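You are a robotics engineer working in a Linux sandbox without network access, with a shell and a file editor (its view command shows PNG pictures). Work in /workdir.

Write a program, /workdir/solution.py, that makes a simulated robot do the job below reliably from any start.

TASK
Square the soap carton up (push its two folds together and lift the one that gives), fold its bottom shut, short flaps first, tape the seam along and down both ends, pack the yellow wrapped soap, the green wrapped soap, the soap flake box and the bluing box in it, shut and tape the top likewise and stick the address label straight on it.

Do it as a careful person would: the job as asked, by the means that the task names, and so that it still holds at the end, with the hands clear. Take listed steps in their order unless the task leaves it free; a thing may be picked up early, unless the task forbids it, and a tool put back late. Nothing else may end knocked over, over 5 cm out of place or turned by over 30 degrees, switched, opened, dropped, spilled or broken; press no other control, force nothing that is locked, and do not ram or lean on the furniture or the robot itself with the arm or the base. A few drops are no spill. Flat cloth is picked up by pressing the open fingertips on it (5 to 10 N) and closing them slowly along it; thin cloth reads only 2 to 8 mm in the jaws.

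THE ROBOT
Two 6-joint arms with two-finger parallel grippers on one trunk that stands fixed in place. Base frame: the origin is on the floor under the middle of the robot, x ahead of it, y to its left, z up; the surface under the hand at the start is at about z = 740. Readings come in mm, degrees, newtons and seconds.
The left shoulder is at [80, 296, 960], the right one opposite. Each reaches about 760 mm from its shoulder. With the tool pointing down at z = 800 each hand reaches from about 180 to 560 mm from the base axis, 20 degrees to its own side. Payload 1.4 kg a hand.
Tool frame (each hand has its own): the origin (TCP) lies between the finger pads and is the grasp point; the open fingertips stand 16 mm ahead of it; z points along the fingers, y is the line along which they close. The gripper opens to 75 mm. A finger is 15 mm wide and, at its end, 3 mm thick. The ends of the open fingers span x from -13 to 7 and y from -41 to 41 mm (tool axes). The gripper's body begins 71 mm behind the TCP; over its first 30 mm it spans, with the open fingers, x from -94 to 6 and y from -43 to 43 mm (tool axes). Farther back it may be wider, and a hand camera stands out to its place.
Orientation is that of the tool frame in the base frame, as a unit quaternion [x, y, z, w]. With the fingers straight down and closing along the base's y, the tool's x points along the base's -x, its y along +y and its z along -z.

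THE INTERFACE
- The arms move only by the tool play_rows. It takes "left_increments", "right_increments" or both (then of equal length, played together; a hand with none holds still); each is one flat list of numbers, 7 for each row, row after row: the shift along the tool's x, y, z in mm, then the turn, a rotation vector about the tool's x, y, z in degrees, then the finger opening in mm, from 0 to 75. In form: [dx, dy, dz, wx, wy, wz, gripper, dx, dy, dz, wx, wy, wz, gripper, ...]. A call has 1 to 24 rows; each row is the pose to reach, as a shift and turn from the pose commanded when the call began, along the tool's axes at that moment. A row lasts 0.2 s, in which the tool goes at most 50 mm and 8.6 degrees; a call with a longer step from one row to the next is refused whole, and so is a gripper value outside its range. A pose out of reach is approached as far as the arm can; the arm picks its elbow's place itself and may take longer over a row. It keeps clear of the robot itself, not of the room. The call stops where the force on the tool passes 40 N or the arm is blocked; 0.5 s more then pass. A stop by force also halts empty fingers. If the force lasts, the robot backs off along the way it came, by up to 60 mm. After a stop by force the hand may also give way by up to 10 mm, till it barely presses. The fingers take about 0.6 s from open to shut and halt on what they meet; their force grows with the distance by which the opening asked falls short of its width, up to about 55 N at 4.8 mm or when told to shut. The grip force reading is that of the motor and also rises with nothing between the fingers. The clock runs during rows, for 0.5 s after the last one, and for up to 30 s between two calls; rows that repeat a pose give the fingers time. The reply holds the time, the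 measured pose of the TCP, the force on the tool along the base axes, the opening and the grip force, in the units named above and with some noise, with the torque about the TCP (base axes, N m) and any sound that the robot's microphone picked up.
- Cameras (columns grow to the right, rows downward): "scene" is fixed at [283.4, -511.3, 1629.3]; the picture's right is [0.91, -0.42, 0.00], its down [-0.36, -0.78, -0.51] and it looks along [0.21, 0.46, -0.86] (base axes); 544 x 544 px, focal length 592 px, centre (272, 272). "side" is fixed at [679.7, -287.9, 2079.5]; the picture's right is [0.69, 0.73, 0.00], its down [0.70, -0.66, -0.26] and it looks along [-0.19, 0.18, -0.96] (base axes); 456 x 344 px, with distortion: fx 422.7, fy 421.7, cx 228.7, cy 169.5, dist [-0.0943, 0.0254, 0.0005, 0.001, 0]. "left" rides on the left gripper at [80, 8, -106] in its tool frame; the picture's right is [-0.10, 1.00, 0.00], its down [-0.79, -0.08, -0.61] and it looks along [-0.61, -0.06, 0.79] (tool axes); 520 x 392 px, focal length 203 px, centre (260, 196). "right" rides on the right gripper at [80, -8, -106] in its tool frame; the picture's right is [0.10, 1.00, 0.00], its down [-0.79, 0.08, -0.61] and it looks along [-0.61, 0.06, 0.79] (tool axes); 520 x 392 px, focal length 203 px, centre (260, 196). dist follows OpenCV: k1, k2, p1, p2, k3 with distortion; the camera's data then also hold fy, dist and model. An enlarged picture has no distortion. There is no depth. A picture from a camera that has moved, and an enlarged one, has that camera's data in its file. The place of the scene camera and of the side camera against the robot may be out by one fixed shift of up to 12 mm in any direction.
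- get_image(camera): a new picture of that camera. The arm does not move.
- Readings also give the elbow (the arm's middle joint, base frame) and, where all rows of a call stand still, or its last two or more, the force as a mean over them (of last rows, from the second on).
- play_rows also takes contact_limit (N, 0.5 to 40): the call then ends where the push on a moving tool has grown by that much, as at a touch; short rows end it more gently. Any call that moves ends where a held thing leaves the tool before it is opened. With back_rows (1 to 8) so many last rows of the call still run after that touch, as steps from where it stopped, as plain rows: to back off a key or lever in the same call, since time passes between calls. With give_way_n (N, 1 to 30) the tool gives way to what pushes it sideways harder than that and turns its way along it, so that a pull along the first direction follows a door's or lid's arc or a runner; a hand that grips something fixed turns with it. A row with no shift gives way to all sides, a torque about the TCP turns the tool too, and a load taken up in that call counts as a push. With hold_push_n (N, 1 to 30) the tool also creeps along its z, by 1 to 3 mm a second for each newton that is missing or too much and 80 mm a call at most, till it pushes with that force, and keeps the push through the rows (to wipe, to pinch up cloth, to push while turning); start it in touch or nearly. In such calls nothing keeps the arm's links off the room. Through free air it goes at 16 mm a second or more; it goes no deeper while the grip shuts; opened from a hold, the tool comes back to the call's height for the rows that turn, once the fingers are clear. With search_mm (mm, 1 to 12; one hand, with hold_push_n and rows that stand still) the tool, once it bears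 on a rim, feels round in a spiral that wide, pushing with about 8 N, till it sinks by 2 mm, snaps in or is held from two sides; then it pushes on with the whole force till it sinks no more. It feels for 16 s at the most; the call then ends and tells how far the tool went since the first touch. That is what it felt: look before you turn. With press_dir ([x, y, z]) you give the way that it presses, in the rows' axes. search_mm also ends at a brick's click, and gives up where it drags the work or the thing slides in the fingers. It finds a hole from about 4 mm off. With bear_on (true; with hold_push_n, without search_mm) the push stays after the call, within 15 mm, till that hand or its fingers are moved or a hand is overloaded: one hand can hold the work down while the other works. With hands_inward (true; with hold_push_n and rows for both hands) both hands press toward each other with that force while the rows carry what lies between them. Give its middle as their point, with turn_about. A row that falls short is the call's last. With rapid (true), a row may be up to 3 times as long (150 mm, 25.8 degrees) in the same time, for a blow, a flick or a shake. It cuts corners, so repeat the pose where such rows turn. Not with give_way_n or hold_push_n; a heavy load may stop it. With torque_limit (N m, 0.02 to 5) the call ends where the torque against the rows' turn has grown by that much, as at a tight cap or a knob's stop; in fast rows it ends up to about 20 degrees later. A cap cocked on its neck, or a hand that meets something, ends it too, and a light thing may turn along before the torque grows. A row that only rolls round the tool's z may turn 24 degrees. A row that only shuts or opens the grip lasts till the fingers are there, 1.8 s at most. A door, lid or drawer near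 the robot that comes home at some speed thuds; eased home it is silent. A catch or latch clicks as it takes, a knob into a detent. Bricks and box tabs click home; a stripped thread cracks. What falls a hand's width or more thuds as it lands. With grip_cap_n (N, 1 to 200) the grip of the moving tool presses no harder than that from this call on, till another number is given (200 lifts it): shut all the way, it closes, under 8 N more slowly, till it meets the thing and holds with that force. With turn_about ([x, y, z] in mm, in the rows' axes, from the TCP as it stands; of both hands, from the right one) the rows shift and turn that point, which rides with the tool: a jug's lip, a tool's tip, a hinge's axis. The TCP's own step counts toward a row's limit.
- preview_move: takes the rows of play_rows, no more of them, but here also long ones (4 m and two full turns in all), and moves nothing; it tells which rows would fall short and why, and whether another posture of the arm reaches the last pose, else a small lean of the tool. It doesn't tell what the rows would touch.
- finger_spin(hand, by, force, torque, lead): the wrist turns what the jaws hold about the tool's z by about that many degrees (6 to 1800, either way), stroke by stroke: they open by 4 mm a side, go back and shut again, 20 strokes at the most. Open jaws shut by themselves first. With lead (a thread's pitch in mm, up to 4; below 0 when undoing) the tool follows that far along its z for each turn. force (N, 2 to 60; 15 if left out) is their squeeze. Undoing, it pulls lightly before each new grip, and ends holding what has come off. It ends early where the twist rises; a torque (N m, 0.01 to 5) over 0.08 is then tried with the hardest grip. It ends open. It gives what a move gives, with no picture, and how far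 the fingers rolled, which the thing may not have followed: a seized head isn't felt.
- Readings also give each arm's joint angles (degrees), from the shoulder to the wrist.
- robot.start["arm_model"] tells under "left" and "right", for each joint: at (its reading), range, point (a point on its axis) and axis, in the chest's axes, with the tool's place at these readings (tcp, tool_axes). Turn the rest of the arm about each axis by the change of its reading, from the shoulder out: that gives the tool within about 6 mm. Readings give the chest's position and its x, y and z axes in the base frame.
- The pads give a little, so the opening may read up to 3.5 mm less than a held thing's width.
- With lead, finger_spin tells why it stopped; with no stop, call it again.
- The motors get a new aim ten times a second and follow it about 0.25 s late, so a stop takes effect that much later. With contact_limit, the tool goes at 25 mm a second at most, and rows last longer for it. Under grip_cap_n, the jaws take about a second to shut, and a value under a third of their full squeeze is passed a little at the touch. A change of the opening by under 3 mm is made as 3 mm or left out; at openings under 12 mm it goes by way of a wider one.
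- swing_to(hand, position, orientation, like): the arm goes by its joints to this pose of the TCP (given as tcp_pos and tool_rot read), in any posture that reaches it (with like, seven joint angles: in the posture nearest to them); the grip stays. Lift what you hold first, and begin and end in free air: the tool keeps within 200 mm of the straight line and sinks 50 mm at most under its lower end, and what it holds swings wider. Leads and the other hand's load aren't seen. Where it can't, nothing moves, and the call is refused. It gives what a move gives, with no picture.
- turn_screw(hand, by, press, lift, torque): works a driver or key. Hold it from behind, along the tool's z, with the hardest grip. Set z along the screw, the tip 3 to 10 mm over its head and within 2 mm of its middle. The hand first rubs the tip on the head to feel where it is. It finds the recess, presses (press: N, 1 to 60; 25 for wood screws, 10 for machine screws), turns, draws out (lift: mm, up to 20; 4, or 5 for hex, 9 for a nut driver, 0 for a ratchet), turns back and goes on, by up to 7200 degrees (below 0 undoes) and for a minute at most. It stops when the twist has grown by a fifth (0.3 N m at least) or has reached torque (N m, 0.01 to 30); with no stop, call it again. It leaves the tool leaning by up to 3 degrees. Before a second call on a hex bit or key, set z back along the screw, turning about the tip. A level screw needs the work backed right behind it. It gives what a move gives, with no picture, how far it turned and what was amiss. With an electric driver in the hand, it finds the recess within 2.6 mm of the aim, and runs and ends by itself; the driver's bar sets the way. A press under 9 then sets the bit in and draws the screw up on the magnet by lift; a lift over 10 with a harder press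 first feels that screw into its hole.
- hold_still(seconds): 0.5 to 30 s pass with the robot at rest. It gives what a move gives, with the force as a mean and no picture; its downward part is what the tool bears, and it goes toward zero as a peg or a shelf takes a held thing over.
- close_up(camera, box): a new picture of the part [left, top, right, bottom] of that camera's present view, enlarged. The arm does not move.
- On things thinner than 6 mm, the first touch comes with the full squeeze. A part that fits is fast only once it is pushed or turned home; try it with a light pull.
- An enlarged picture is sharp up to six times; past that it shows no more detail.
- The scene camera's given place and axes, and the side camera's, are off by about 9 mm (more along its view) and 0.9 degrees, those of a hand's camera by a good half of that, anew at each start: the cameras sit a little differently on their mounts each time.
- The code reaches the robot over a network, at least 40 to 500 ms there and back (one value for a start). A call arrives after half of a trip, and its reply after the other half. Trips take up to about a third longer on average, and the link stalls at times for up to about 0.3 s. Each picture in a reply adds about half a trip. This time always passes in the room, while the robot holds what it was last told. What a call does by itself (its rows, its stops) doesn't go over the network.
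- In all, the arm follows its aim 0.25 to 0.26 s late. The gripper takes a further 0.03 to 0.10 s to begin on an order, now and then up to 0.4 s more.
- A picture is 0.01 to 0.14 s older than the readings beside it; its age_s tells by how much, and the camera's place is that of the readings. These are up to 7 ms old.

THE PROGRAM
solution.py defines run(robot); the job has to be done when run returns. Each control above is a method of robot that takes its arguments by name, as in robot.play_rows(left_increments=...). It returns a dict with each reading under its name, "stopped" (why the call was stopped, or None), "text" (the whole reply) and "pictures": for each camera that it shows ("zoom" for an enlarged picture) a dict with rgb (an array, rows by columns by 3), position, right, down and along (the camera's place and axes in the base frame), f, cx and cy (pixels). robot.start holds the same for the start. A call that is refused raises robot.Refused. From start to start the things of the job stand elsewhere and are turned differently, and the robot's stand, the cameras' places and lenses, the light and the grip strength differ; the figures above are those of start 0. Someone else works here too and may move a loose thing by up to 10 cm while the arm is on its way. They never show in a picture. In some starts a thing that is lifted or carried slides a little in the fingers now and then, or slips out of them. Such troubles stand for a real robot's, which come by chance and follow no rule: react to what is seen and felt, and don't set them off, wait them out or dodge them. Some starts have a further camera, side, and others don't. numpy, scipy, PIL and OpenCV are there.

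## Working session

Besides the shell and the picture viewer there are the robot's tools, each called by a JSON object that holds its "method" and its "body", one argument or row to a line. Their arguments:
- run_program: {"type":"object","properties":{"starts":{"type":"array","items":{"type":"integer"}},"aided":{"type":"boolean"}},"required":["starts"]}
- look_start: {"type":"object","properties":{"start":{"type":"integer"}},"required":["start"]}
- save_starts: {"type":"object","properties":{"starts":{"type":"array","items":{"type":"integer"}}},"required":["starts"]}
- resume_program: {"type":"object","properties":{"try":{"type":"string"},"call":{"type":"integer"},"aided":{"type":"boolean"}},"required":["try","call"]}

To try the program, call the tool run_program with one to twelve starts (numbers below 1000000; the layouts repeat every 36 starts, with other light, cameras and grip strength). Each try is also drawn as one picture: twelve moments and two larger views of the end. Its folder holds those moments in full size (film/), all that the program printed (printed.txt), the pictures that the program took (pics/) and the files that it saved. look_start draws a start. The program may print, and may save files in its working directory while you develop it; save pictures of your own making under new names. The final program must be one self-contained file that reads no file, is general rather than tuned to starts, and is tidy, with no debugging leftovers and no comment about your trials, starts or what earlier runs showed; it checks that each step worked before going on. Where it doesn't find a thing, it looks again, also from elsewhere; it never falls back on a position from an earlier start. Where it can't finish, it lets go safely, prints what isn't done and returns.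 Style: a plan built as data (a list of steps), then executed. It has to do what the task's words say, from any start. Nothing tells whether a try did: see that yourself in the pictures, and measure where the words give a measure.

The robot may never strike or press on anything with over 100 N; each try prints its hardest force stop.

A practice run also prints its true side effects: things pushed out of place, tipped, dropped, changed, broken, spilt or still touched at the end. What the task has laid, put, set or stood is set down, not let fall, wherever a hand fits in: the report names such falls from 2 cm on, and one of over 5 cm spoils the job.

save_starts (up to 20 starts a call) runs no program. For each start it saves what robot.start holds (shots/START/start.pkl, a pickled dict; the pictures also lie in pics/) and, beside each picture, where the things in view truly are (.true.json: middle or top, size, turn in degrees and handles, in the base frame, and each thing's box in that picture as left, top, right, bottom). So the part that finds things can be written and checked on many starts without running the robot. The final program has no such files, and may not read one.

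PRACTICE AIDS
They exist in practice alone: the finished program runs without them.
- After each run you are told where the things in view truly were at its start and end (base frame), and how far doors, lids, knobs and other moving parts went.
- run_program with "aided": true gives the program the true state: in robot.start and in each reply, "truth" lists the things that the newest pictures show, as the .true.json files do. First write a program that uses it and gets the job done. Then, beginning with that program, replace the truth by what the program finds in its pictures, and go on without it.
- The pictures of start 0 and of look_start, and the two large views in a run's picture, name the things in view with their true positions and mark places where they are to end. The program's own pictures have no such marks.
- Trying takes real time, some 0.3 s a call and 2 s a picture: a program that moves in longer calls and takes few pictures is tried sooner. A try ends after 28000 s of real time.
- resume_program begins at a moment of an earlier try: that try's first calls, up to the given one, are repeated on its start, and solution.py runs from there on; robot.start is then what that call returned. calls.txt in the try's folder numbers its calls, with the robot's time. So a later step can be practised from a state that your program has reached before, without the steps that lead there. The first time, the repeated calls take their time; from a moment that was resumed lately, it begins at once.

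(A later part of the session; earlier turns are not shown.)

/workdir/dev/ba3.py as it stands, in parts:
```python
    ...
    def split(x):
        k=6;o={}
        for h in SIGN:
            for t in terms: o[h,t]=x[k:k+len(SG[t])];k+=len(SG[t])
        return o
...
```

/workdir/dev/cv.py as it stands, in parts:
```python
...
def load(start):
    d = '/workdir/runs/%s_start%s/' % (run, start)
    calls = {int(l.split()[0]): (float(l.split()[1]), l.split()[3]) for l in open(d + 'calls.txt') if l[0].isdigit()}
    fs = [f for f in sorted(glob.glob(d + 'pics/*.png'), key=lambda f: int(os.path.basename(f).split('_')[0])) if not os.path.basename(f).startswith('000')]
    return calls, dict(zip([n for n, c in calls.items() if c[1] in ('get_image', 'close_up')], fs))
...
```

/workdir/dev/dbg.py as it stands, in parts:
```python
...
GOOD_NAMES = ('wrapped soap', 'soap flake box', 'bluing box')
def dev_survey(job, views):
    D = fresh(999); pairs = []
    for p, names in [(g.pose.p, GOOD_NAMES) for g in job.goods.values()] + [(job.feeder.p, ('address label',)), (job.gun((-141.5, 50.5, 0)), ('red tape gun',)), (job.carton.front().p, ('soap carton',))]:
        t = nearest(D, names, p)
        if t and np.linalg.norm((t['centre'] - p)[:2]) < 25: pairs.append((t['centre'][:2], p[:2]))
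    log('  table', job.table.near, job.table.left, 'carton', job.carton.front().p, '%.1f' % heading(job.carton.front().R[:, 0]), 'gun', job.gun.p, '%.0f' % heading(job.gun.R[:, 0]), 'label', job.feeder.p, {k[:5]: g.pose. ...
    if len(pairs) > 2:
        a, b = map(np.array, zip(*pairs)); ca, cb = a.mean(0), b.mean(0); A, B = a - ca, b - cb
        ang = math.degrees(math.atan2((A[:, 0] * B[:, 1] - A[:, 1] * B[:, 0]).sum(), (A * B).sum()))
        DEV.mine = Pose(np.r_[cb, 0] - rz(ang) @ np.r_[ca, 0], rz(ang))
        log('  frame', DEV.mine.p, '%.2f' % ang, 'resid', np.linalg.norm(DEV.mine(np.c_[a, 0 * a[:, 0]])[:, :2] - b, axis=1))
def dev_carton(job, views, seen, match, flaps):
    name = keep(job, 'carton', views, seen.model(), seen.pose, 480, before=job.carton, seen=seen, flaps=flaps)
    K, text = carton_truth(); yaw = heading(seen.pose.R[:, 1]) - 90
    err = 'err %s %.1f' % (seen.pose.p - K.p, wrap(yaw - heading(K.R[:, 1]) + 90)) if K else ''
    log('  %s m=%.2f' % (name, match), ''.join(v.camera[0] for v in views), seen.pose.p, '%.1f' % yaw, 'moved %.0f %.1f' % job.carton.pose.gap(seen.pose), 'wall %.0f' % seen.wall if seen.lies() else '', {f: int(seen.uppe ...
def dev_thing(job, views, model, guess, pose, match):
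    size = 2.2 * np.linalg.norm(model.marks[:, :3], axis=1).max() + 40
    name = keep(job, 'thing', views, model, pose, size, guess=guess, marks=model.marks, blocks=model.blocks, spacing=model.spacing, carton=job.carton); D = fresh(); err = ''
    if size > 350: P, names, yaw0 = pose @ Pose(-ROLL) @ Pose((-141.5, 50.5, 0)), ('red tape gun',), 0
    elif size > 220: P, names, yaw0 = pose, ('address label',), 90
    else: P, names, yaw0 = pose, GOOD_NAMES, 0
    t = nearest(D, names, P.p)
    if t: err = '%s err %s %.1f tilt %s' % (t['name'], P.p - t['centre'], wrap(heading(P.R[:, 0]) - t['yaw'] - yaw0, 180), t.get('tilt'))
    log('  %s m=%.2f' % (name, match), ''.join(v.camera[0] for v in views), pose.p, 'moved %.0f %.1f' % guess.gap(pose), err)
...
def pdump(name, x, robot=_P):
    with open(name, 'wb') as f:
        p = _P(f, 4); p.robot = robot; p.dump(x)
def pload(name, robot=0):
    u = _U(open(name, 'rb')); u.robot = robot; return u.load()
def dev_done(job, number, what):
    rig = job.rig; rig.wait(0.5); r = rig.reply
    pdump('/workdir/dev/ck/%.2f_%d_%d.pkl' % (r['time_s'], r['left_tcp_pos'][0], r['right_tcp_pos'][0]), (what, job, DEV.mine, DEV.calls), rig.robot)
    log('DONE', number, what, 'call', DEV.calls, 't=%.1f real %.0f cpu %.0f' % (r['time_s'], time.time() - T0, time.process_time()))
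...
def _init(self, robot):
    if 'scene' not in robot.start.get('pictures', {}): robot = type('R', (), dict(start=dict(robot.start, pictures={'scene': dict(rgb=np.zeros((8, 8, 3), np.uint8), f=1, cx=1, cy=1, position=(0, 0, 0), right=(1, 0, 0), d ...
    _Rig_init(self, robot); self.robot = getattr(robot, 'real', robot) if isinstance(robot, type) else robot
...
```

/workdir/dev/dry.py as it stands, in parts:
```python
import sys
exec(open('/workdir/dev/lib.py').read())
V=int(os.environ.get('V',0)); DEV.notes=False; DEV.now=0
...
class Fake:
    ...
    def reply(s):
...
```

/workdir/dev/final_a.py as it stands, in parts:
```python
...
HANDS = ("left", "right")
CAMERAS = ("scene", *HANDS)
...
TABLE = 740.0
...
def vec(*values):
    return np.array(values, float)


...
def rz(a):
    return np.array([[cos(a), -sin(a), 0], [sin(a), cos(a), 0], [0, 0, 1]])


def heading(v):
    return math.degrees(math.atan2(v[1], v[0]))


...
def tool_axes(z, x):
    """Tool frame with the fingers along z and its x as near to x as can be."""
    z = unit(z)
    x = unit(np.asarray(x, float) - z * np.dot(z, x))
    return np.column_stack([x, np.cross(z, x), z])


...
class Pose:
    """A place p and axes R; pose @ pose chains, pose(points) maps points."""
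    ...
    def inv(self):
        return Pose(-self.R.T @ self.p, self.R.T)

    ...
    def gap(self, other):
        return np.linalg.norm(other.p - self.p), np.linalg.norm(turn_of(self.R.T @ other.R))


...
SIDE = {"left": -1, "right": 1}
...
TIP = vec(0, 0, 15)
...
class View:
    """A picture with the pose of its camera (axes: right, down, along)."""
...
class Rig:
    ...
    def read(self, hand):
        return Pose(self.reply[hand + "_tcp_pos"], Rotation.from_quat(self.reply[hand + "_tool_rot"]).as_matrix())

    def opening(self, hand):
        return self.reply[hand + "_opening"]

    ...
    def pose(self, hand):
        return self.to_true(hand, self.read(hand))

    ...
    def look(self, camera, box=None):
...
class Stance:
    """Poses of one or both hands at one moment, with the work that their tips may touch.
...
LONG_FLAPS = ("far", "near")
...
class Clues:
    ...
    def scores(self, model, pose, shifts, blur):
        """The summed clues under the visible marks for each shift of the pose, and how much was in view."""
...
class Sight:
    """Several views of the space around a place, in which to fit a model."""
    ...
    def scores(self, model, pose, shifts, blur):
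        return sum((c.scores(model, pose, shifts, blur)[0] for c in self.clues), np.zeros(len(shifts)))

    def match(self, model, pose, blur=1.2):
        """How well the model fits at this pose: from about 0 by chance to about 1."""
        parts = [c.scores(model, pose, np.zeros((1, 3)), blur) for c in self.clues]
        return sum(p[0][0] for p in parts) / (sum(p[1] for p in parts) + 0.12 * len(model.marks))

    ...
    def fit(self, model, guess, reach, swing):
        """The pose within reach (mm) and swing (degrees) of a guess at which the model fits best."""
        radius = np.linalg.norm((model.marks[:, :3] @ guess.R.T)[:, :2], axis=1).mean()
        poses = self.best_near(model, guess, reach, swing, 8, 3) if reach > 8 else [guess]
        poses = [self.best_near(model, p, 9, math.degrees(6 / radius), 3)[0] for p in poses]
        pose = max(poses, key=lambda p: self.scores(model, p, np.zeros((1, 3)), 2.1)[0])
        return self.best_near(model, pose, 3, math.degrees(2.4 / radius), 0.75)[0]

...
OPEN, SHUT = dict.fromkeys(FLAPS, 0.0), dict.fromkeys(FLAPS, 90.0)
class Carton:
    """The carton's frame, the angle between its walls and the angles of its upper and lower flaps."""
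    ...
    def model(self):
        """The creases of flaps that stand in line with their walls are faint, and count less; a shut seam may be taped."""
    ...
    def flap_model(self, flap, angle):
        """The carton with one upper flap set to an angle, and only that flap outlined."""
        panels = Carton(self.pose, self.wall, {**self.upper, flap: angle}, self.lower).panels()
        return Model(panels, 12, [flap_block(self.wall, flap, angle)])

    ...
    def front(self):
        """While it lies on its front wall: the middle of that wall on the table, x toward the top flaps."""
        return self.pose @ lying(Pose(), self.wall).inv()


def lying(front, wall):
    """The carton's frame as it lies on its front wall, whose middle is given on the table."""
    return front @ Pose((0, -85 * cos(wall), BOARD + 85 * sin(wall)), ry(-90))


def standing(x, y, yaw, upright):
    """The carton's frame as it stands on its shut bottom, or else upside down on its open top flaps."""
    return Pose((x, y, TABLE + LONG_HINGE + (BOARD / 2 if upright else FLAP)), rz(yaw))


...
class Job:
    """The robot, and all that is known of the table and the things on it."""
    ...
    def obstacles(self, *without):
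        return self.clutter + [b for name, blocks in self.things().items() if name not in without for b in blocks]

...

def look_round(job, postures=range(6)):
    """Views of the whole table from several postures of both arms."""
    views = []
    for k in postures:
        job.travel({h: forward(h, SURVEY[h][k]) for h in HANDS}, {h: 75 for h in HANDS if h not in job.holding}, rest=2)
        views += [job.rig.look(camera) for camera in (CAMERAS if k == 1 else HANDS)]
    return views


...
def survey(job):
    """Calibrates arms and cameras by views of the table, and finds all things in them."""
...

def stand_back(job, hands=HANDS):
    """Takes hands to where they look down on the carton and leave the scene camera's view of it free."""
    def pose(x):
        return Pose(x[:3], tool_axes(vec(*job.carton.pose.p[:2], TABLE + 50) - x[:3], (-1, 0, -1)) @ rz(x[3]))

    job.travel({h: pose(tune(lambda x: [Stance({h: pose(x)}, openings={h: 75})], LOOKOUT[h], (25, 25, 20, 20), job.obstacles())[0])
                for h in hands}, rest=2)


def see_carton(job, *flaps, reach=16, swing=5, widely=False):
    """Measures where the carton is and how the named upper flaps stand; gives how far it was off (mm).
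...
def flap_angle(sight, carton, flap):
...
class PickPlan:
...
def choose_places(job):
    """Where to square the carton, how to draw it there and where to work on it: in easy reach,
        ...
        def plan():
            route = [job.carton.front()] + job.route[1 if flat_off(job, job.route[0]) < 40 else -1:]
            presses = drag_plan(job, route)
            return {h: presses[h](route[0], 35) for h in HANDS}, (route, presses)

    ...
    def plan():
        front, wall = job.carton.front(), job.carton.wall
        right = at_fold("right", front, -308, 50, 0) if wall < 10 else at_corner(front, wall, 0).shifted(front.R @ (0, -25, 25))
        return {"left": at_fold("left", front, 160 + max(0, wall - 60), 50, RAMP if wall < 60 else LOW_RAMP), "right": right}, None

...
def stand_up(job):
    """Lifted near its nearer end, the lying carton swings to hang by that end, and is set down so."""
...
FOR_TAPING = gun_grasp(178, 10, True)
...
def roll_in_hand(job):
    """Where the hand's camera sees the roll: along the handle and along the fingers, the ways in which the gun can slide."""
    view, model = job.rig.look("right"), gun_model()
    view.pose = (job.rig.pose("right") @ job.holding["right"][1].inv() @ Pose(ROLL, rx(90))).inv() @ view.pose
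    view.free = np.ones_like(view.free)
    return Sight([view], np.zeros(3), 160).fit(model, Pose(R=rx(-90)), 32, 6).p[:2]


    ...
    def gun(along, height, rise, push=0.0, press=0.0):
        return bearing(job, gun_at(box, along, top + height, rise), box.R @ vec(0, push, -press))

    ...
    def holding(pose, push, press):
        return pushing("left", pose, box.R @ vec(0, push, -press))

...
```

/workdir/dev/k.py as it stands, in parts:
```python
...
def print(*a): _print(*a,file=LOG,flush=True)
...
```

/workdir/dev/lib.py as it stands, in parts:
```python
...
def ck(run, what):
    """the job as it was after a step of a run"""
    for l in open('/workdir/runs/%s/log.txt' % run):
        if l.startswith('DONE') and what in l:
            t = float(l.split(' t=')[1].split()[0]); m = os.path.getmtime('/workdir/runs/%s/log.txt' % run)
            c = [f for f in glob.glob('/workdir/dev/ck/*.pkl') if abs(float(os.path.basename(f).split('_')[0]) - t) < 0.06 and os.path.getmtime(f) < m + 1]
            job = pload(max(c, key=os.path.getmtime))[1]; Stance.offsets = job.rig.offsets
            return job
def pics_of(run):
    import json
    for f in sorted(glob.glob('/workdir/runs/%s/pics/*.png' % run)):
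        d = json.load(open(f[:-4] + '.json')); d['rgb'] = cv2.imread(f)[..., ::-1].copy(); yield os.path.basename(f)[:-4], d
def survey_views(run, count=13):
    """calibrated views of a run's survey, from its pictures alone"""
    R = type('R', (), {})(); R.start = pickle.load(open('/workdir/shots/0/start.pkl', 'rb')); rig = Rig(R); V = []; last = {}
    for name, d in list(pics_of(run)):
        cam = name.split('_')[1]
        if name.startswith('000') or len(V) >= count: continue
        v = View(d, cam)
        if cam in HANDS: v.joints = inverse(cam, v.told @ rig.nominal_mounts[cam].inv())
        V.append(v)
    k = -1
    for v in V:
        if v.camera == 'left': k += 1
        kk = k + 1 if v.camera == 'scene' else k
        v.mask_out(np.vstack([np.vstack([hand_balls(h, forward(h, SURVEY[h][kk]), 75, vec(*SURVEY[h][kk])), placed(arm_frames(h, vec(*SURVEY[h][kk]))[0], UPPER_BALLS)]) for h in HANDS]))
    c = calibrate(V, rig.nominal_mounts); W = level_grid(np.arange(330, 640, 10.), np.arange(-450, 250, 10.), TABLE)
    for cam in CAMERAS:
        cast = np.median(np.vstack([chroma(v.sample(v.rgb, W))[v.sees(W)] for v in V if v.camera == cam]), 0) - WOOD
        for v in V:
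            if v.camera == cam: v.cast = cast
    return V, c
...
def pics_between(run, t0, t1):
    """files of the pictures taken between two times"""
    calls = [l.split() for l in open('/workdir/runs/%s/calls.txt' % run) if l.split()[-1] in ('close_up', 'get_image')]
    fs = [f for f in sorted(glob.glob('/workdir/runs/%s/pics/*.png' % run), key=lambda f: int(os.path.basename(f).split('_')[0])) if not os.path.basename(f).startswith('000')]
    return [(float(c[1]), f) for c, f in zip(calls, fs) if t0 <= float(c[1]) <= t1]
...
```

```bash
cd /workdir; export OMP_NUM_THREADS=1 OPENBLAS_NUM_THREADS=1; cat > dev/replay.py <<'E'
"""Replays the pictures of a clean run: R = Replay('081_start1030'); R.views(239, 240, 241); R.job"""
import json
exec(open('/workdir/dev/lib.py').read())
for _n in ('dev_survey', 'dump', 'dev_carton', 'dev_thing', 'keep'): globals()[_n] = lambda *a, **k: None
def _pic(f):
    d = json.load(open(f[:-4] + '.json')); d['rgb'] = cv2.imread(f)[..., ::-1].copy(); return d
class Replay:
    Refused = KeyError
    def __init__(self, run):
        d = '/workdir/runs/%s/' % run
        self.calls = {int(l.split()[0]): (float(l.split()[1]), l.split()[3]) for l in open(d + 'calls.txt') if l[0].isdigit()}
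        fs = [f for f in sorted(glob.glob(d + 'pics/*.png'), key=lambda f: int(os.path.basename(f).split('_')[0])) if not os.path.basename(f).startswith('000')]
        self.files = dict(zip([n for n, c in self.calls.items() if c[1] in ('get_image', 'close_up')], fs))
        self.start = {'pictures': {c: _pic(d + 'pics/000_%s.png' % c) for c in CAMERAS}}
        self.mount = {h: Pose((80, -8 * SIDE[h], -106), tool_axes((-0.6097, 0.0597 * SIDE[h], 0.7902), (0.0974 * SIDE[h], 0.9953, 0))) for h in HANDS}
        for h in HANDS: self.set(self.start, h, self.start['pictures'][h], 75)
        cache = '/workdir/dev/rp_%s.pkl' % run
        if os.path.exists(cache): self.job = pload(cache, self); return
        job = self.job = Job(self); groups = self.groups()[:6]
        globals()['look_round'], old = (lambda job, postures=0: [v for g in groups for v in self.views(*g, opening=(75, 75))]), look_round
        survey(job); globals()['look_round'] = old; pdump(cache, job, self)
    def groups(self):
        out = []
        for n in self.files:
            if out and out[-1][-1] == n - 1 and self.camera(n, out[-1]) is not None: out[-1].append(n)
            else: out.append([n])
        return out
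    def camera(self, n, before=()):
        f = self.files[n]; name = f[:-4].split('_')[-1]; p = vec(*json.load(open(f[:-4] + '.json'))['position'])
        if name == 'zoom':
            name = 'scene' if math.dist(p, self.start['pictures']['scene']['position']) < 2 else 'right' if 'left' in [self.camera(m, before[:k]) for k, m in enumerate(before)] or p[1] < -170 else 'left'
        order = [CAMERAS.index(self.camera(m, before[:k])) for k, m in enumerate(before)]
        return name if not order or CAMERAS.index(name) > max(order) else None
    def set(self, reply, h, picture, opening):
        tool = View(picture, h).told @ self.mount[h].inv()
        reply.update({h + '_tcp_pos': tool.p, h + '_tool_rot': Rotation.from_matrix(tool.R).as_quat(), h + '_opening': opening, 'time_s': 0})
    def get_image(self, camera): return {'pictures': {camera: self.now[camera]}}
    def views(self, *ns, opening=(0, 0)):
        rig = self.job.rig; rig.reply = dict(rig.reply); self.now = {}
        for k, n in enumerate(ns):
            c = self.camera(n, ns[:k]); self.now[c] = _pic(self.files[n])
            if c in HANDS: self.set(rig.reply, c, self.now[c], opening[HANDS.index(c)])
        return [rig.look(c) for c in self.now]
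    def see(self, ns, carton, *flaps, opening=(0, 0), **k):
        job = self.job; job.carton = carton; views = self.views(*ns, opening=opening)
        job.rig.look_at = lambda *a, **k: views; globals()['stand_back'] = lambda *a: None
        return see_carton(job, *flaps, **k)
E
cat > dev/r1.py <<'E'
exec(open('/workdir/dev/replay.py').read())
import time
R = Replay('081_start1030'); job = R.job
print({n: b.pose.p.round() for n, b in job.goods.items()}, job.carton.front().p, job.gun((-141.5, 50.5, 0)))
job.goods = {}; job.gun = None
for ns in ((239, 240, 241), (252, 253, 254)):
    views = R.views(*ns)
    true = Carton(lying(Pose((524, -121, TABLE), rz(52)), 88), 88, OPEN, SHUT)
    s = Sight(views, true.pose.p, 280); p = s.fit(true.model(), true.pose, 24, 6); print('true', p.p, heading(p.R[:, 1]) - 90, s.match(true.model(), p))
    for wall in (88, 65):
      for far, turned in ((72, 20), (200, 60)):
        g = Carton(lying(Pose((420, -175, TABLE), rz(35)), wall), wall, OPEN, SHUT); t = time.time()
        s = Sight(views, g.pose.p, 250 + far); p = s.fit(g.model(), g.pose, far, turned); print(wall, far, p.p, heading(p.R[:, 1]) - 90, s.match(g.model(), p), time.time() - t)
    g = Carton(standing(420, -175, 35, True), 90, OPEN, SHUT)
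    for far, turned in ((48, 14), (112, 36), (200, 60)):
        s = Sight(views, g.pose.p, 250 + far); p = s.fit(g.model(), g.pose, far, turned); print('standing', far, p.p, heading(p.R[:, 1]) - 90, s.match(g.model(), p))
E
python3 dev/r1.py
```

```text
calibrated {'left': 1369, 'right': 1029, 'scene': 139} 0.18081099369245807
{'bluing box': array([476., 189., 756.]), 'green wrapped soap': array([365., 189., 759.]), 'soap flake box': array([570., 104., 759.]), 'yellow wrapped soap': array([374.,  68., 759.])} [ 501.2 -105.   740. ] [ 548.  -461.2  769. ]
true [ 523.3 -103.1  828.4] 53.2085806915438 0.18178881210367284
88 72 [ 468.5 -127.9  828.4] 26.021451728859518 0.0805928350425471 1.2809243202209473
88 200 [ 523.5 -103.2  828.4] 53.48927413557024 0.18389608524294665 6.738643407821655
65 72 [ 439.9 -278.7  820.5] 53.81980813117099 0.08326704138921404 1.1407835483551025
65 200 [ 555.6 -126.7  820.5] 53.45495203279273 0.12107748069984574 6.733954191207886
standing 48 [ 436.  -143.8  792.2] 26.842771546620995 0.08858539247143467
standing 112 [ 503.5 -141.8  792.2] 53.0 0.12518348100149895
standing 200 [ 503.5 -141.8  792.2] 53.16430711334476 0.12498030792059961
true [ 522.6 -104.6  828.4] 53.7914193084562 0.17088310051039882
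88 72 [ 466.2 -129.4  828.4] 26.021451728859518 0.07758910817149557 0.9846279621124268
88 200 [ 522.7 -104.7  828.4] 53.48927413557024 0.171579841197458 5.858345985412598
65 72 [ 436.1 -274.9  820.5] 52.93466422954924 0.08610720365516603 1.0967731475830078
65 200 [ 554.9 -125.2  820.5] 53.75 0.1377002242146887 6.151712656021118
standing 48 [ 433.8 -147.2  792.2] 25.671385773310504 0.09342797069561813
standing 112 [ 502.2 -141.   792.2] 53.29284644332762 0.11710379754132592
standing 200 [ 503.  -140.2  792.2] 52.87146067001714 0.11335281345816137
```

```bash
cd /workdir; export OMP_NUM_THREADS=1 OPENBLAS_NUM_THREADS=1; cat > dev/r2.py <<'E'
exec(open('/workdir/dev/replay.py').read())
R = Replay('081_start1030'); job = R.job; Stance.offsets = job.rig.offsets
choose_places(job); print('work', job.work.p)
job.goods = {}; gun = job.gun; job.gun = None
c = Carton(standing(*job.work.p[:2], 35, False), 90, SHUT, OPEN)
R.see((227, 228, 229), c, reach=32, swing=10); print(job.carton.pose.p, heading(job.carton.pose.R[:, 0]))
box = job.carton.pose
for h in HANDS: print(h, box.inv()(job.rig.pose(h)(TIP)))
job.gun = gun
class Got(Exception): pass
def approach(job, plan, grips): plan(); raise Got()
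for x, y, yaw in ((523, -103, 53), (500, -130, 45), (470, -140, 35), (520, -110, 35), (520, -110, 15), (480, -130, 55)):
    job.carton = Carton(lying(Pose((x, y, TABLE), rz(yaw)), 90), 90, OPEN, SHUT); print(x, y, yaw)
    try: stand_up(job)
    except Got: pass
E
python3 dev/r2.py
```

```text
places [ 398. -102.  740.] 8.0 route 2 work [ 440. -175.  740.] cost 8.4 2.5
work [ 440. -175.  740.]
[ 438.5 -174.2  876.5] 33.15164769745454
left [-14.9 151.  -33.4]
right [ -21.1 -151.5  -30.7]
523 -103 53
  pinch left [ 52.   36.9 -18. ] 0.0
  pinch right [ 66.7  80.7 -22.4] 15.2
500 -130 45
  pinch left [ 52.   36.9 -18. ] 0.0
  pinch right [ 62.6  73.  -28.7] 7.6
470 -140 35
  pinch left [ 52.   37.1 -18. ] 0.0
  pinch right [ 56.4  56.1 -18. ] 0.2
520 -110 35
  pinch left [ 52.   36.9 -18. ] 0.0
  pinch right [ 55.2  68.6 -19. ] 0.0
520 -110 15
  pinch left [ 52.   36.9 -18. ] 0.0
  pinch right [ 59.   50.4 -17.7] 0.1
480 -130 55
  pinch left [ 41.9  26.7 -13.6] 1.0
  pinch right [ 68.4  63.5 -20.4] 58.8
```

```bash
cd /workdir; for f in runs/07[4589]*/log.txt runs/080*/log.txt; do awk -v f=$(echo $f | cut -c6-17) '/^--- /{on=($0~/turn it upright/); if (s!="") print f, s; s=""} on&&/(pinched|carry) TRUE/{split($0,q,"[][]"); split(q[2],p," "); split(q[4],t," "); y=q[3]; sub(/ *yaw */,"",y); sub(/ *top */,"",y); s=s sprintf(" %s(%d,%d,%d) y%d t%d", substr($1,1,1), p[1],p[2],p[3], y, t[3])} on&&/TROUBLE/{s=s" TROUBLE"}' $f; done | sed 's/_start/ /' | cut -c1-200
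```

```text
074 123  p(400,-155,877) y39 t-100 c(395,-193,876) y35 t99 c(375,-207,843) y37 t81 c(420,-184,792) y38 t100
074 124  p(432,-146,878) y38 t-100 c(411,-192,874) y36 t100 c(388,-205,847) y35 t82 c(434,-181,792) y37 t100
074 125  p(412,-169,876) y36 t-100 c(401,-189,871) y38 t99 c(378,-203,851) y37 t80 c(422,-178,792) y37 t100
074 126  p(420,-147,881) y48 t-100 c(427,-181,858) y38 t84 c(388,-204,840) y35 t80 c(432,-183,792) y36 t100
074 129  p(405,-178,879) y40 t-100 c(422,-177,842) y35 t56 c(393,-194,841) y34 t40 c(471,-137,828) y33 t0 TROUBLE p(467,-132,829) y33 t0 c(486,-121,907) y34 t88 c(417,-176,902) y34 t90 c(429,-170,792)
074 130  p(431,-129,877) y49 t-100 c(445,-168,854) y36 t77 c(400,-200,838) y36 t81 c(446,-181,792) y36 t100
074 131  p(406,-153,878) y44 t-100 c(401,-189,871) y37 t99 c(375,-204,849) y36 t81 c(419,-179,792) y36 t100
074 133  p(444,-182,877) y34 t-100 c(428,-201,845) y37 t82 c(406,-213,840) y33 t63 c(430,-204,792) y36 t100
074 134  p(416,-178,878) y40 t-100 c(407,-187,870) y36 t96 c(379,-204,850) y35 t80 c(421,-182,792) y36 t100
075 108  p(418,-177,877) y34 t-100 c(401,-186,870) y33 t98 c(379,-200,849) y33 t72 c(418,-177,792) y33 t100
075 125  p(410,-176,876) y36 t-100 c(399,-190,873) y36 t100 c(377,-203,851) y36 t84 c(422,-178,792) y36 t100
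075 127  p(433,-180,877) y34 t-100 c(434,-170,857) y33 t68 c(388,-201,840) y30 t74 c(427,-184,792) y31 t100 p(419,-181,793) y30 t100 c(430,-175,794) y35 t100
075 131  p(412,-174,877) y36 t-100 c(416,-180,867) y37 t86 c(374,-206,844) y36 t79 c(417,-186,792) y38 t100
075 134  p(402,-181,876) y34 t-100 c(407,-185,869) y36 t97 c(372,-205,839) y36 t82 c(419,-184,792) y38 t100
075 135  p(416,-177,877) y36 t-100 c(405,-189,868) y36 t99 c(379,-203,848) y33 t82 c(426,-181,792) y35 t100
075 136  p(405,-180,877) y35 t-100 c(407,-183,878) y35 t92 c(374,-203,856) y35 t75 c(411,-178,794) y35 t100
075 138  p(394,-195,877) y38 t-100 c(376,-211,871) y35 t100 c(353,-224,848) y35 t81 c(400,-200,792) y35 t100
075 139  p(426,-177,878) y37 t-100 c(406,-188,869) y35 t99 c(378,-202,850) y33 t82 c(427,-179,792) y34 t100
075 140  p(424,-170,877) y38 t-100 c(406,-187,873) y33 t99 c(381,-203,854) y33 t79 c(423,-176,792) y33 t100
075 141  p(421,-173,878) y34 t-100 c(407,-193,875) y37 t100 c(386,-205,845) y37 t80 c(429,-183,792) y38 t100
075 142  p(440,-174,878) y37 t-100 c(407,-194,865) y34 t100 c(392,-206,840) y35 t76 c(431,-185,792) y36 t100
078 146  TROUBLE p(405,-180,878) y33 t-100 c(437,-162,877) y36 t44 c(376,-205,847) y35 t83 c(422,-182,792) y35 t100
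078 147  p(409,-175,877) y36 t-100 c(401,-190,874) y38 t99 c(374,-204,849) y37 t82 c(421,-180,792) y37 t100
078 149  p(430,-177,877) y35 t-100 c(418,-183,862) y33 t97 c(387,-206,837) y36 t78 c(430,-185,792) y38 t100
078 150  p(411,-171,877) y32 t-100 c(426,-171,868) y35 t76 c(375,-209,844) y37 t79 c(418,-186,792) y39 t100
078 152  p(417,-173,877) y36 t-100 c(404,-189,867) y36 t95 c(374,-208,843) y35 t76 c(416,-190,792) y35 t100
078 158  p(439,-175,880) y38 t-100 c(425,-189,861) y33 t98 c(397,-205,843) y33 t83 c(447,-181,792) y33 t100
078 164  p(428,-179,877) y32 t-100 c(414,-200,866) y36 t99 c(387,-216,843) y37 t81 c(431,-195,792) y39 t100
078 168  p(415,-176,877) y36 t-100 c(392,-195,874) y35 t99 c(371,-204,841) y32 t79 c(413,-184,792) y31 t100
078 173  p(409,-177,876) y32 t-100 c(414,-182,867) y35 t92 c(378,-206,847) y34 t81 c(423,-183,792) y36 t100
078 175  p(417,-173,877) y35 t-100 c(424,-175,866) y35 t79 c(377,-207,842) y37 t81 c(421,-186,792) y37 t100
078 178  p(431,-174,878) y36 t-100 c(436,-173,869) y35 t79 c(388,-203,850) y34 t83 c(435,-177,792) y34 t100
078 179  p(417,-180,877) y32 t-100 c(429,-171,864) y36 t70 c(373,-209,836) y37 t81 c(422,-191,792) y39 t100
080 180  p(407,-174,877) y34 t-100 c(417,-175,863) y34 t89 c(376,-203,841) y36 t79 c(420,-182,792) y38 t100
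080 181  p(410,-172,877) y34 t-100 c(395,-193,871) y36 t99 c(373,-205,845) y36 t86 c(423,-180,792) y37 t100
080 187  p(412,-164,877) y34 t-100 c(430,-168,874) y34 t63 c(376,-203,849) y33 t80 c(420,-178,792) y33 t100
080 189  p(422,-169,877) y36 t-100 c(401,-189,868) y35 t100 c(379,-201,843) y34 t81 c(424,-178,792) y35 t100
080 190  p(410,-165,877) y31 t-100 c(411,-190,877) y36 t99 c(386,-203,853) y34 t78 c(427,-178,792) y34 t100
080 191  p(429,-175,877) y33 t-100 c(427,-181,865) y35 t87 c(385,-209,841) y36 t81 c(430,-187,792) y38 t100
080 192  p(420,-176,877) y33 t-100 c(438,-170,870) y35 t73 c(383,-208,843) y37 t83 c(429,-185,792) y39 t100
080 193  p(420,-173,877) y33 t-100 c(428,-177,874) y34 t85 c(389,-201,854) y33 t77 c(430,-175,792) y33 t100
080 194  p(429,-179,877) y34 t-100 c(419,-192,871) y35 t100 c(393,-206,848) y35 t83 c(441,-179,792) y34 t100
080 195  TROUBLE p(416,-176,877) y35 t-100 c(413,-179,864) y35 t92 c(374,-207,839) y37 t80 c(419,-185,792) y38 t100
080 196  p(425,-171,877) y33 t-100 c(441,-168,869) y35 t71 c(385,-207,839) y36 t79 c(425,-186,792) y38 t100
```

```bash
cd /workdir; export OMP_NUM_THREADS=1 OPENBLAS_NUM_THREADS=1; cat > dev/r3.py <<'E'
exec(open('/workdir/dev/replay.py').read())
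import sys
for s in sys.argv[1:]:
    R = Replay('081_start' + s); job = R.job; choose_places(job); job.goods = {}; job.gun = None
    G = R.groups(); singles = [k for k, g in enumerate(G) if len(g) == 1 and R.camera(g[0]) == 'right']
    for n, k in enumerate(singles[::2]):
        if len(G[k - 2]) == 1: continue
        pre, g = G[k - 3], G[k - 2]
        top = R.calls[g[0]][0] > 650
        c = Carton(standing(*job.work.p[:2], 35, top), 90, {**SHUT, 'far': 42, 'near': 42}, SHUT if top else OPEN)
        try: R.see(pre, c, 'far', 'near', opening=(75, 0), reach=56, swing=14)
        except Trouble as t: print(s, pre, t); continue
        before = job.carton; views = R.views(*g, opening=(55, 0))
        c = Carton(before.pose, 90, SHUT, before.lower); sight = Sight(views, c.pose.p, 266, job.obstacles('carton')[len(job.clutter):])
        c.pose = sight.fit(c.model(), c.pose, 16, 5); out = []
        for flap in LONG_FLAPS:
            sc = lambda a: sight.scores(c.flap_model(flap, a), c.pose, np.zeros((1, 3)), 2.1)[0]
            A = np.arange(-15, 58, 3.0); v = [sc(a) for a in A]
            out.append('%s pre %.0f shut %.0f best %.0f@%.0f -> %.0f' % (flap, before.upper[flap], sc(90), max(v), A[np.argmax(v)], flap_angle(sight, c, flap)))
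        print(s, 'top' if top else 'bot', g[0], ' | '.join(out), 'm %.2f' % sight.match(c.model(), c.pose), 'off', np.round(c.pose.gap(before.pose), 1), flush=True)
E
(python3 dev/r3.py 1010 1011 1012 1013 1014 1016 > dev/r3a.txt 2>&1 & python3 dev/r3.py 1025 1026 1027 1028 1029 1030 > dev/r3b.txt 2>&1; wait); grep -h -v -E "^(places|calibrated|   weak)" dev/r3a.txt dev/r3b.txt
```

```text
1010 bot 155 far pre 42 shut 67 best 37@45 -> 90 | near pre 42 shut 63 best 50@9 -> 90 m 0.26 off [3.2 0.8]
1010 top 496 far pre 34 shut 28 best 66@39 -> 39 | near pre 37 shut 63 best 41@15 -> 90 m 0.21 off [5.7 2.8]
1010 top 652 far pre 52 shut 80 best 21@-12 -> 90 | near pre 51 shut 75 best 65@18 -> 90 m 0.26 off [2.4 1. ]
1011 bot 180 far pre 41 shut 62 best 46@51 -> 90 | near pre 42 shut 65 best 43@-3 -> 90 m 0.27 off [1.5 0.3]
1011 top 492 far pre 36 shut 18 best 26@36 -> 90 | near pre 39 shut 30 best 16@6 -> 90 m 0.15 off [2.4 0.2]
1011 top 562 far pre 52 shut 47 best 29@48 -> 90 | near pre 51 shut 74 best 54@6 -> 90 m 0.20 off [1.5 0.2]
1012 bot 231 far pre 41 shut 64 best 29@57 -> 90 | near pre 40 shut 69 best 29@-15 -> 90 m 0.26 off [2.4 0. ]
1012 top 538 far pre 36 shut 56 best 18@-9 -> 90 | near pre 39 shut 67 best 30@21 -> 90 m 0.24 off [2.1 1.3]
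1013 bot 165 far pre 44 shut 59 best 17@45 -> 90 | near pre 40 shut 59 best 32@9 -> 90 m 0.25 off [1.1 0. ]
1013 top 492 far pre 38 shut 58 best 12@27 -> 90 | near pre 36 shut 82 best 48@12 -> 90 m 0.22 off [2.9 1. ]
1013 top 584 far pre 53 shut 63 best 14@-9 -> 90 | near pre 52 shut 71 best 44@9 -> 90 m 0.20 off [2.7 1.3]
1014 bot 216 far pre 42 shut 47 best 16@-6 -> 90 | near pre 42 shut 13 best 12@12 -> 90 m 0.22 off [0.8 0.3]
1014 top 533 far pre 37 shut 63 best 28@-6 -> 90 | near pre 38 shut 43 best 10@-3 -> 90 m 0.16 off [1.1 0.6]
1016 bot 178 far pre 40 shut 83 best 25@-15 -> 90 | near pre 43 shut 44 best 3@57 -> 90 m 0.32 off [1.7 0.3]
1016 top 538 far pre 37 shut 85 best 21@-9 -> 90 | near pre 35 shut 44 best 6@54 -> 90 m 0.21 off [1.7 0.3]
1025 bot 196 far pre 39 shut 92 best 38@39 -> 90 | near pre 42 shut 77 best 62@24 -> 90 m 0.25 off [1.1 0.6]
1025 top 577 far pre 37 shut 48 best 12@54 -> 90 | near pre 39 shut 54 best 38@30 -> 90 m 0.19 off [3.6 2.2]
1026 bot 166 far pre 42 shut 64 best 31@48 -> 90 | near pre 42 shut 74 best 38@3 -> 90 m 0.26 off [2.7 0.3]
1026 top 466 far pre 37 shut 46 best 13@45 -> 90 | near pre 37 shut 93 best 43@12 -> 90 m 0.20 off [1.2 0. ]
1027 bot 194 far pre 42 shut 41 best 30@45 -> 90 | near pre 41 shut 48 best 34@9 -> 90 m 0.17 off [3.  0.3]
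1027 top 623 far pre 39 shut 69 best 16@21 -> 90 | near pre 36 shut 73 best 42@15 -> 90 m 0.19 off [1.7 0. ]
1028 bot 180 far pre 40 shut 82 best 27@48 -> 90 | near pre 43 shut 86 best 49@3 -> 90 m 0.30 off [0.8 0.3]
1028 top 503 far pre 39 shut 74 best 9@45 -> 90 | near pre 37 shut 67 best 34@12 -> 90 m 0.21 off [1.7 0.6]
1029 bot 183 far pre 42 shut 37 best 41@51 -> 90 | near pre 41 shut 35 best 22@-3 -> 90 m 0.18 off [3.4 1.2]
1029 top 519 far pre 41 shut 17 best 12@24 -> 90 | near pre 33 shut 36 best 21@0 -> 90 m 0.12 off [4. 1.]
1030 bot 171 far pre 42 shut 33 best 9@51 -> 90 | near pre 42 shut 31 best 9@9 -> 90 m 0.23 off [2.2 0. ]
```

```bash
cd /workdir; export OMP_NUM_THREADS=1 OPENBLAS_NUM_THREADS=1; grep -h -B1 "  grasp" runs/080*/log.txt | grep -v "^--" | sed -E 's/.*gun err (\[[^]]*\]).*/\1/' | paste - - | tr -s ' ' | tr '\n' ';'; echo; cat > dev/r4.py <<'E'
exec(open('/workdir/dev/replay.py').read())
import sys
for s in sys.argv[1:]:
    R = Replay('081_start' + s); job = R.job; G = R.groups(); singles = [g for g in G if len(g) == 1 and R.camera(g[0]) == 'right']; out = []
    job.holding['right'] = ('gun', FOR_TAPING)
    for g in singles:
        R.views(*g, opening=(55, 22)); out.append('%d %s' % (g[0], np.round(roll_in_hand(job), 1)))
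    print(s, ' '.join(out))
E
python3 dev/r4.py 1010 1011 1012 1013 1014 1016 1025 1026 1027 1028 1029 | tr -s ' '
```

```text
[ 2.5 -1.7 -0.2]	 grasp [2.2 0.8] [0. 0.8];[ 3. -3.2 0.4]	 grasp [3. 2.2] [ 0. -0.8];[ 0.6 -2.9 0. ]	 grasp [ 2.2 -1.2] [-1.5 -1. ];[-0.4 -1.4 0.5]	 grasp [ 2.2 -0.5] [ 0. -0.8];[ 5.5 -2.4 -3.2]	 grasp [-0.8 2.2] [-0.8 -2.2];[ 4.8 -3. 1.7]	 grasp [3. 1.5] [-0.8 -2.2];[ 1.9 -3.4 1.3]	 grasp [3. 2.2] [ 0. -0.8];[ 0.1 -4. 5.2]	 grasp [3. 3.8] [ 2.8 -8.2];[ 3.2 -4.7 -2.2]	 grasp [-0.8 2.2] [0. 0.];[ 0.1 -4.1 -0.4]	 grasp [ 1.5 -2. ] [ 0. -0.8];[-0.4 -4.3 -1.2]	 grasp [ 0.8 -1.5] [ 0.8 -0.8];[ 5.3 -0.2 3. ]	 grasp [5. 4.2] [-2. -1.2];[ 4.8 -0.6 3.3]	 grasp [3. 0.8] [-0.8 0.8];[ 1.8 -3.3 -3.4]	 grasp [ 0. -1.5] [ 0. -0.8];[ 2.7 -3.2 -2.9]	 grasp [ 0.8 -0.8] [0. 0.];[-1.8 -2.3 -0.5]	 grasp [ 2.2 -2.8] [-1.5 -1.5];[-0.8 -1.9 -0.7]	 grasp [ 3. -0.5] [-2.2 -3.8];[ 4.1 -3.9 -0.2]	 grasp [0. 2.2] [-0.8 -2.2];[ 5.9 -3.4 2.5]	 grasp [3. 4.5] [-0.8 -2.2];[ 4.8 -3.9 0.9]	 grasp [3. 1.5] [-0.8 -0.8];[ 4.2 -3.6 -0.5]	 grasp [3. 1.5] [-0.8 -0.8];[ 2.2 -3. -2.9]	 grasp [ 0.8 -0.8] [-0.8 -1.5];[ 1.1 -4.2 -2.1]	 grasp [2.2 0. ] [-0.8 -2.2];
1010 169 [ 3. -4.2] 173 [ 3. -5.] 512 [ 3. -7.2] 516 [ 3. -8.] 663 [ 3.8 -4.2] 667 [ 3.8 -5. ]
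1011 192 [ 3.8 -3.5] 196 [ 3.8 -5. ] 505 [ 2.2 -5. ] 509 [ 2.2 -5.8] 578 [ 3. -2.8] 582 [ 3.8 -2.8]
1012 244 [0.8 3. ] 248 [0.8 2.2] 551 [2.2 0.8] 555 [2.2 0.8]
1013 180 [3. 1.5] 184 [3. 0.8] 507 [3. 3.8] 511 [ 4.2 -4.5] 528 [0. 1.5] 532 [ 7.2 -6.5] 600 [0.8 3. ] 604 [0. 1.5]
1014 228 [0.8 3.8] 232 [0.8 3. ] 546 [2.2 0. ] 550 [ 2.2 -0.8]
1016 194 [ 5. -1.5] 198 [ 5. -2.2] 548 [ 2.2 -3.5] 552 [ 4.2 -3. ]
1025 210 [ 3. -2.8] 214 [ 3. -2.8] 590 [ 2.2 -1.2] 594 [ 8. -7.2] 611 [0.8 1.5] 615 [ 5.8 -1.5]
1026 180 [-1.5 -3. ] 184 [-0.8 -3.8] 480 [ 3.8 -2. ] 484 [ 3. -2.8]
1027 209 [3.8 4.5] 213 [3.8 3.8] 636 [3.8 4.5] 640 [3.8 3.8]
1028 194 [3.8 0.2] 198 [ 3.8 -0.5] 515 [ 4.5 -2. ] 519 [ 4.5 -2.8]
1029 198 [3.8 2.2] 202 [5. 2.8] 535 [2.2 2.2] 539 [2.2 0.8]
```

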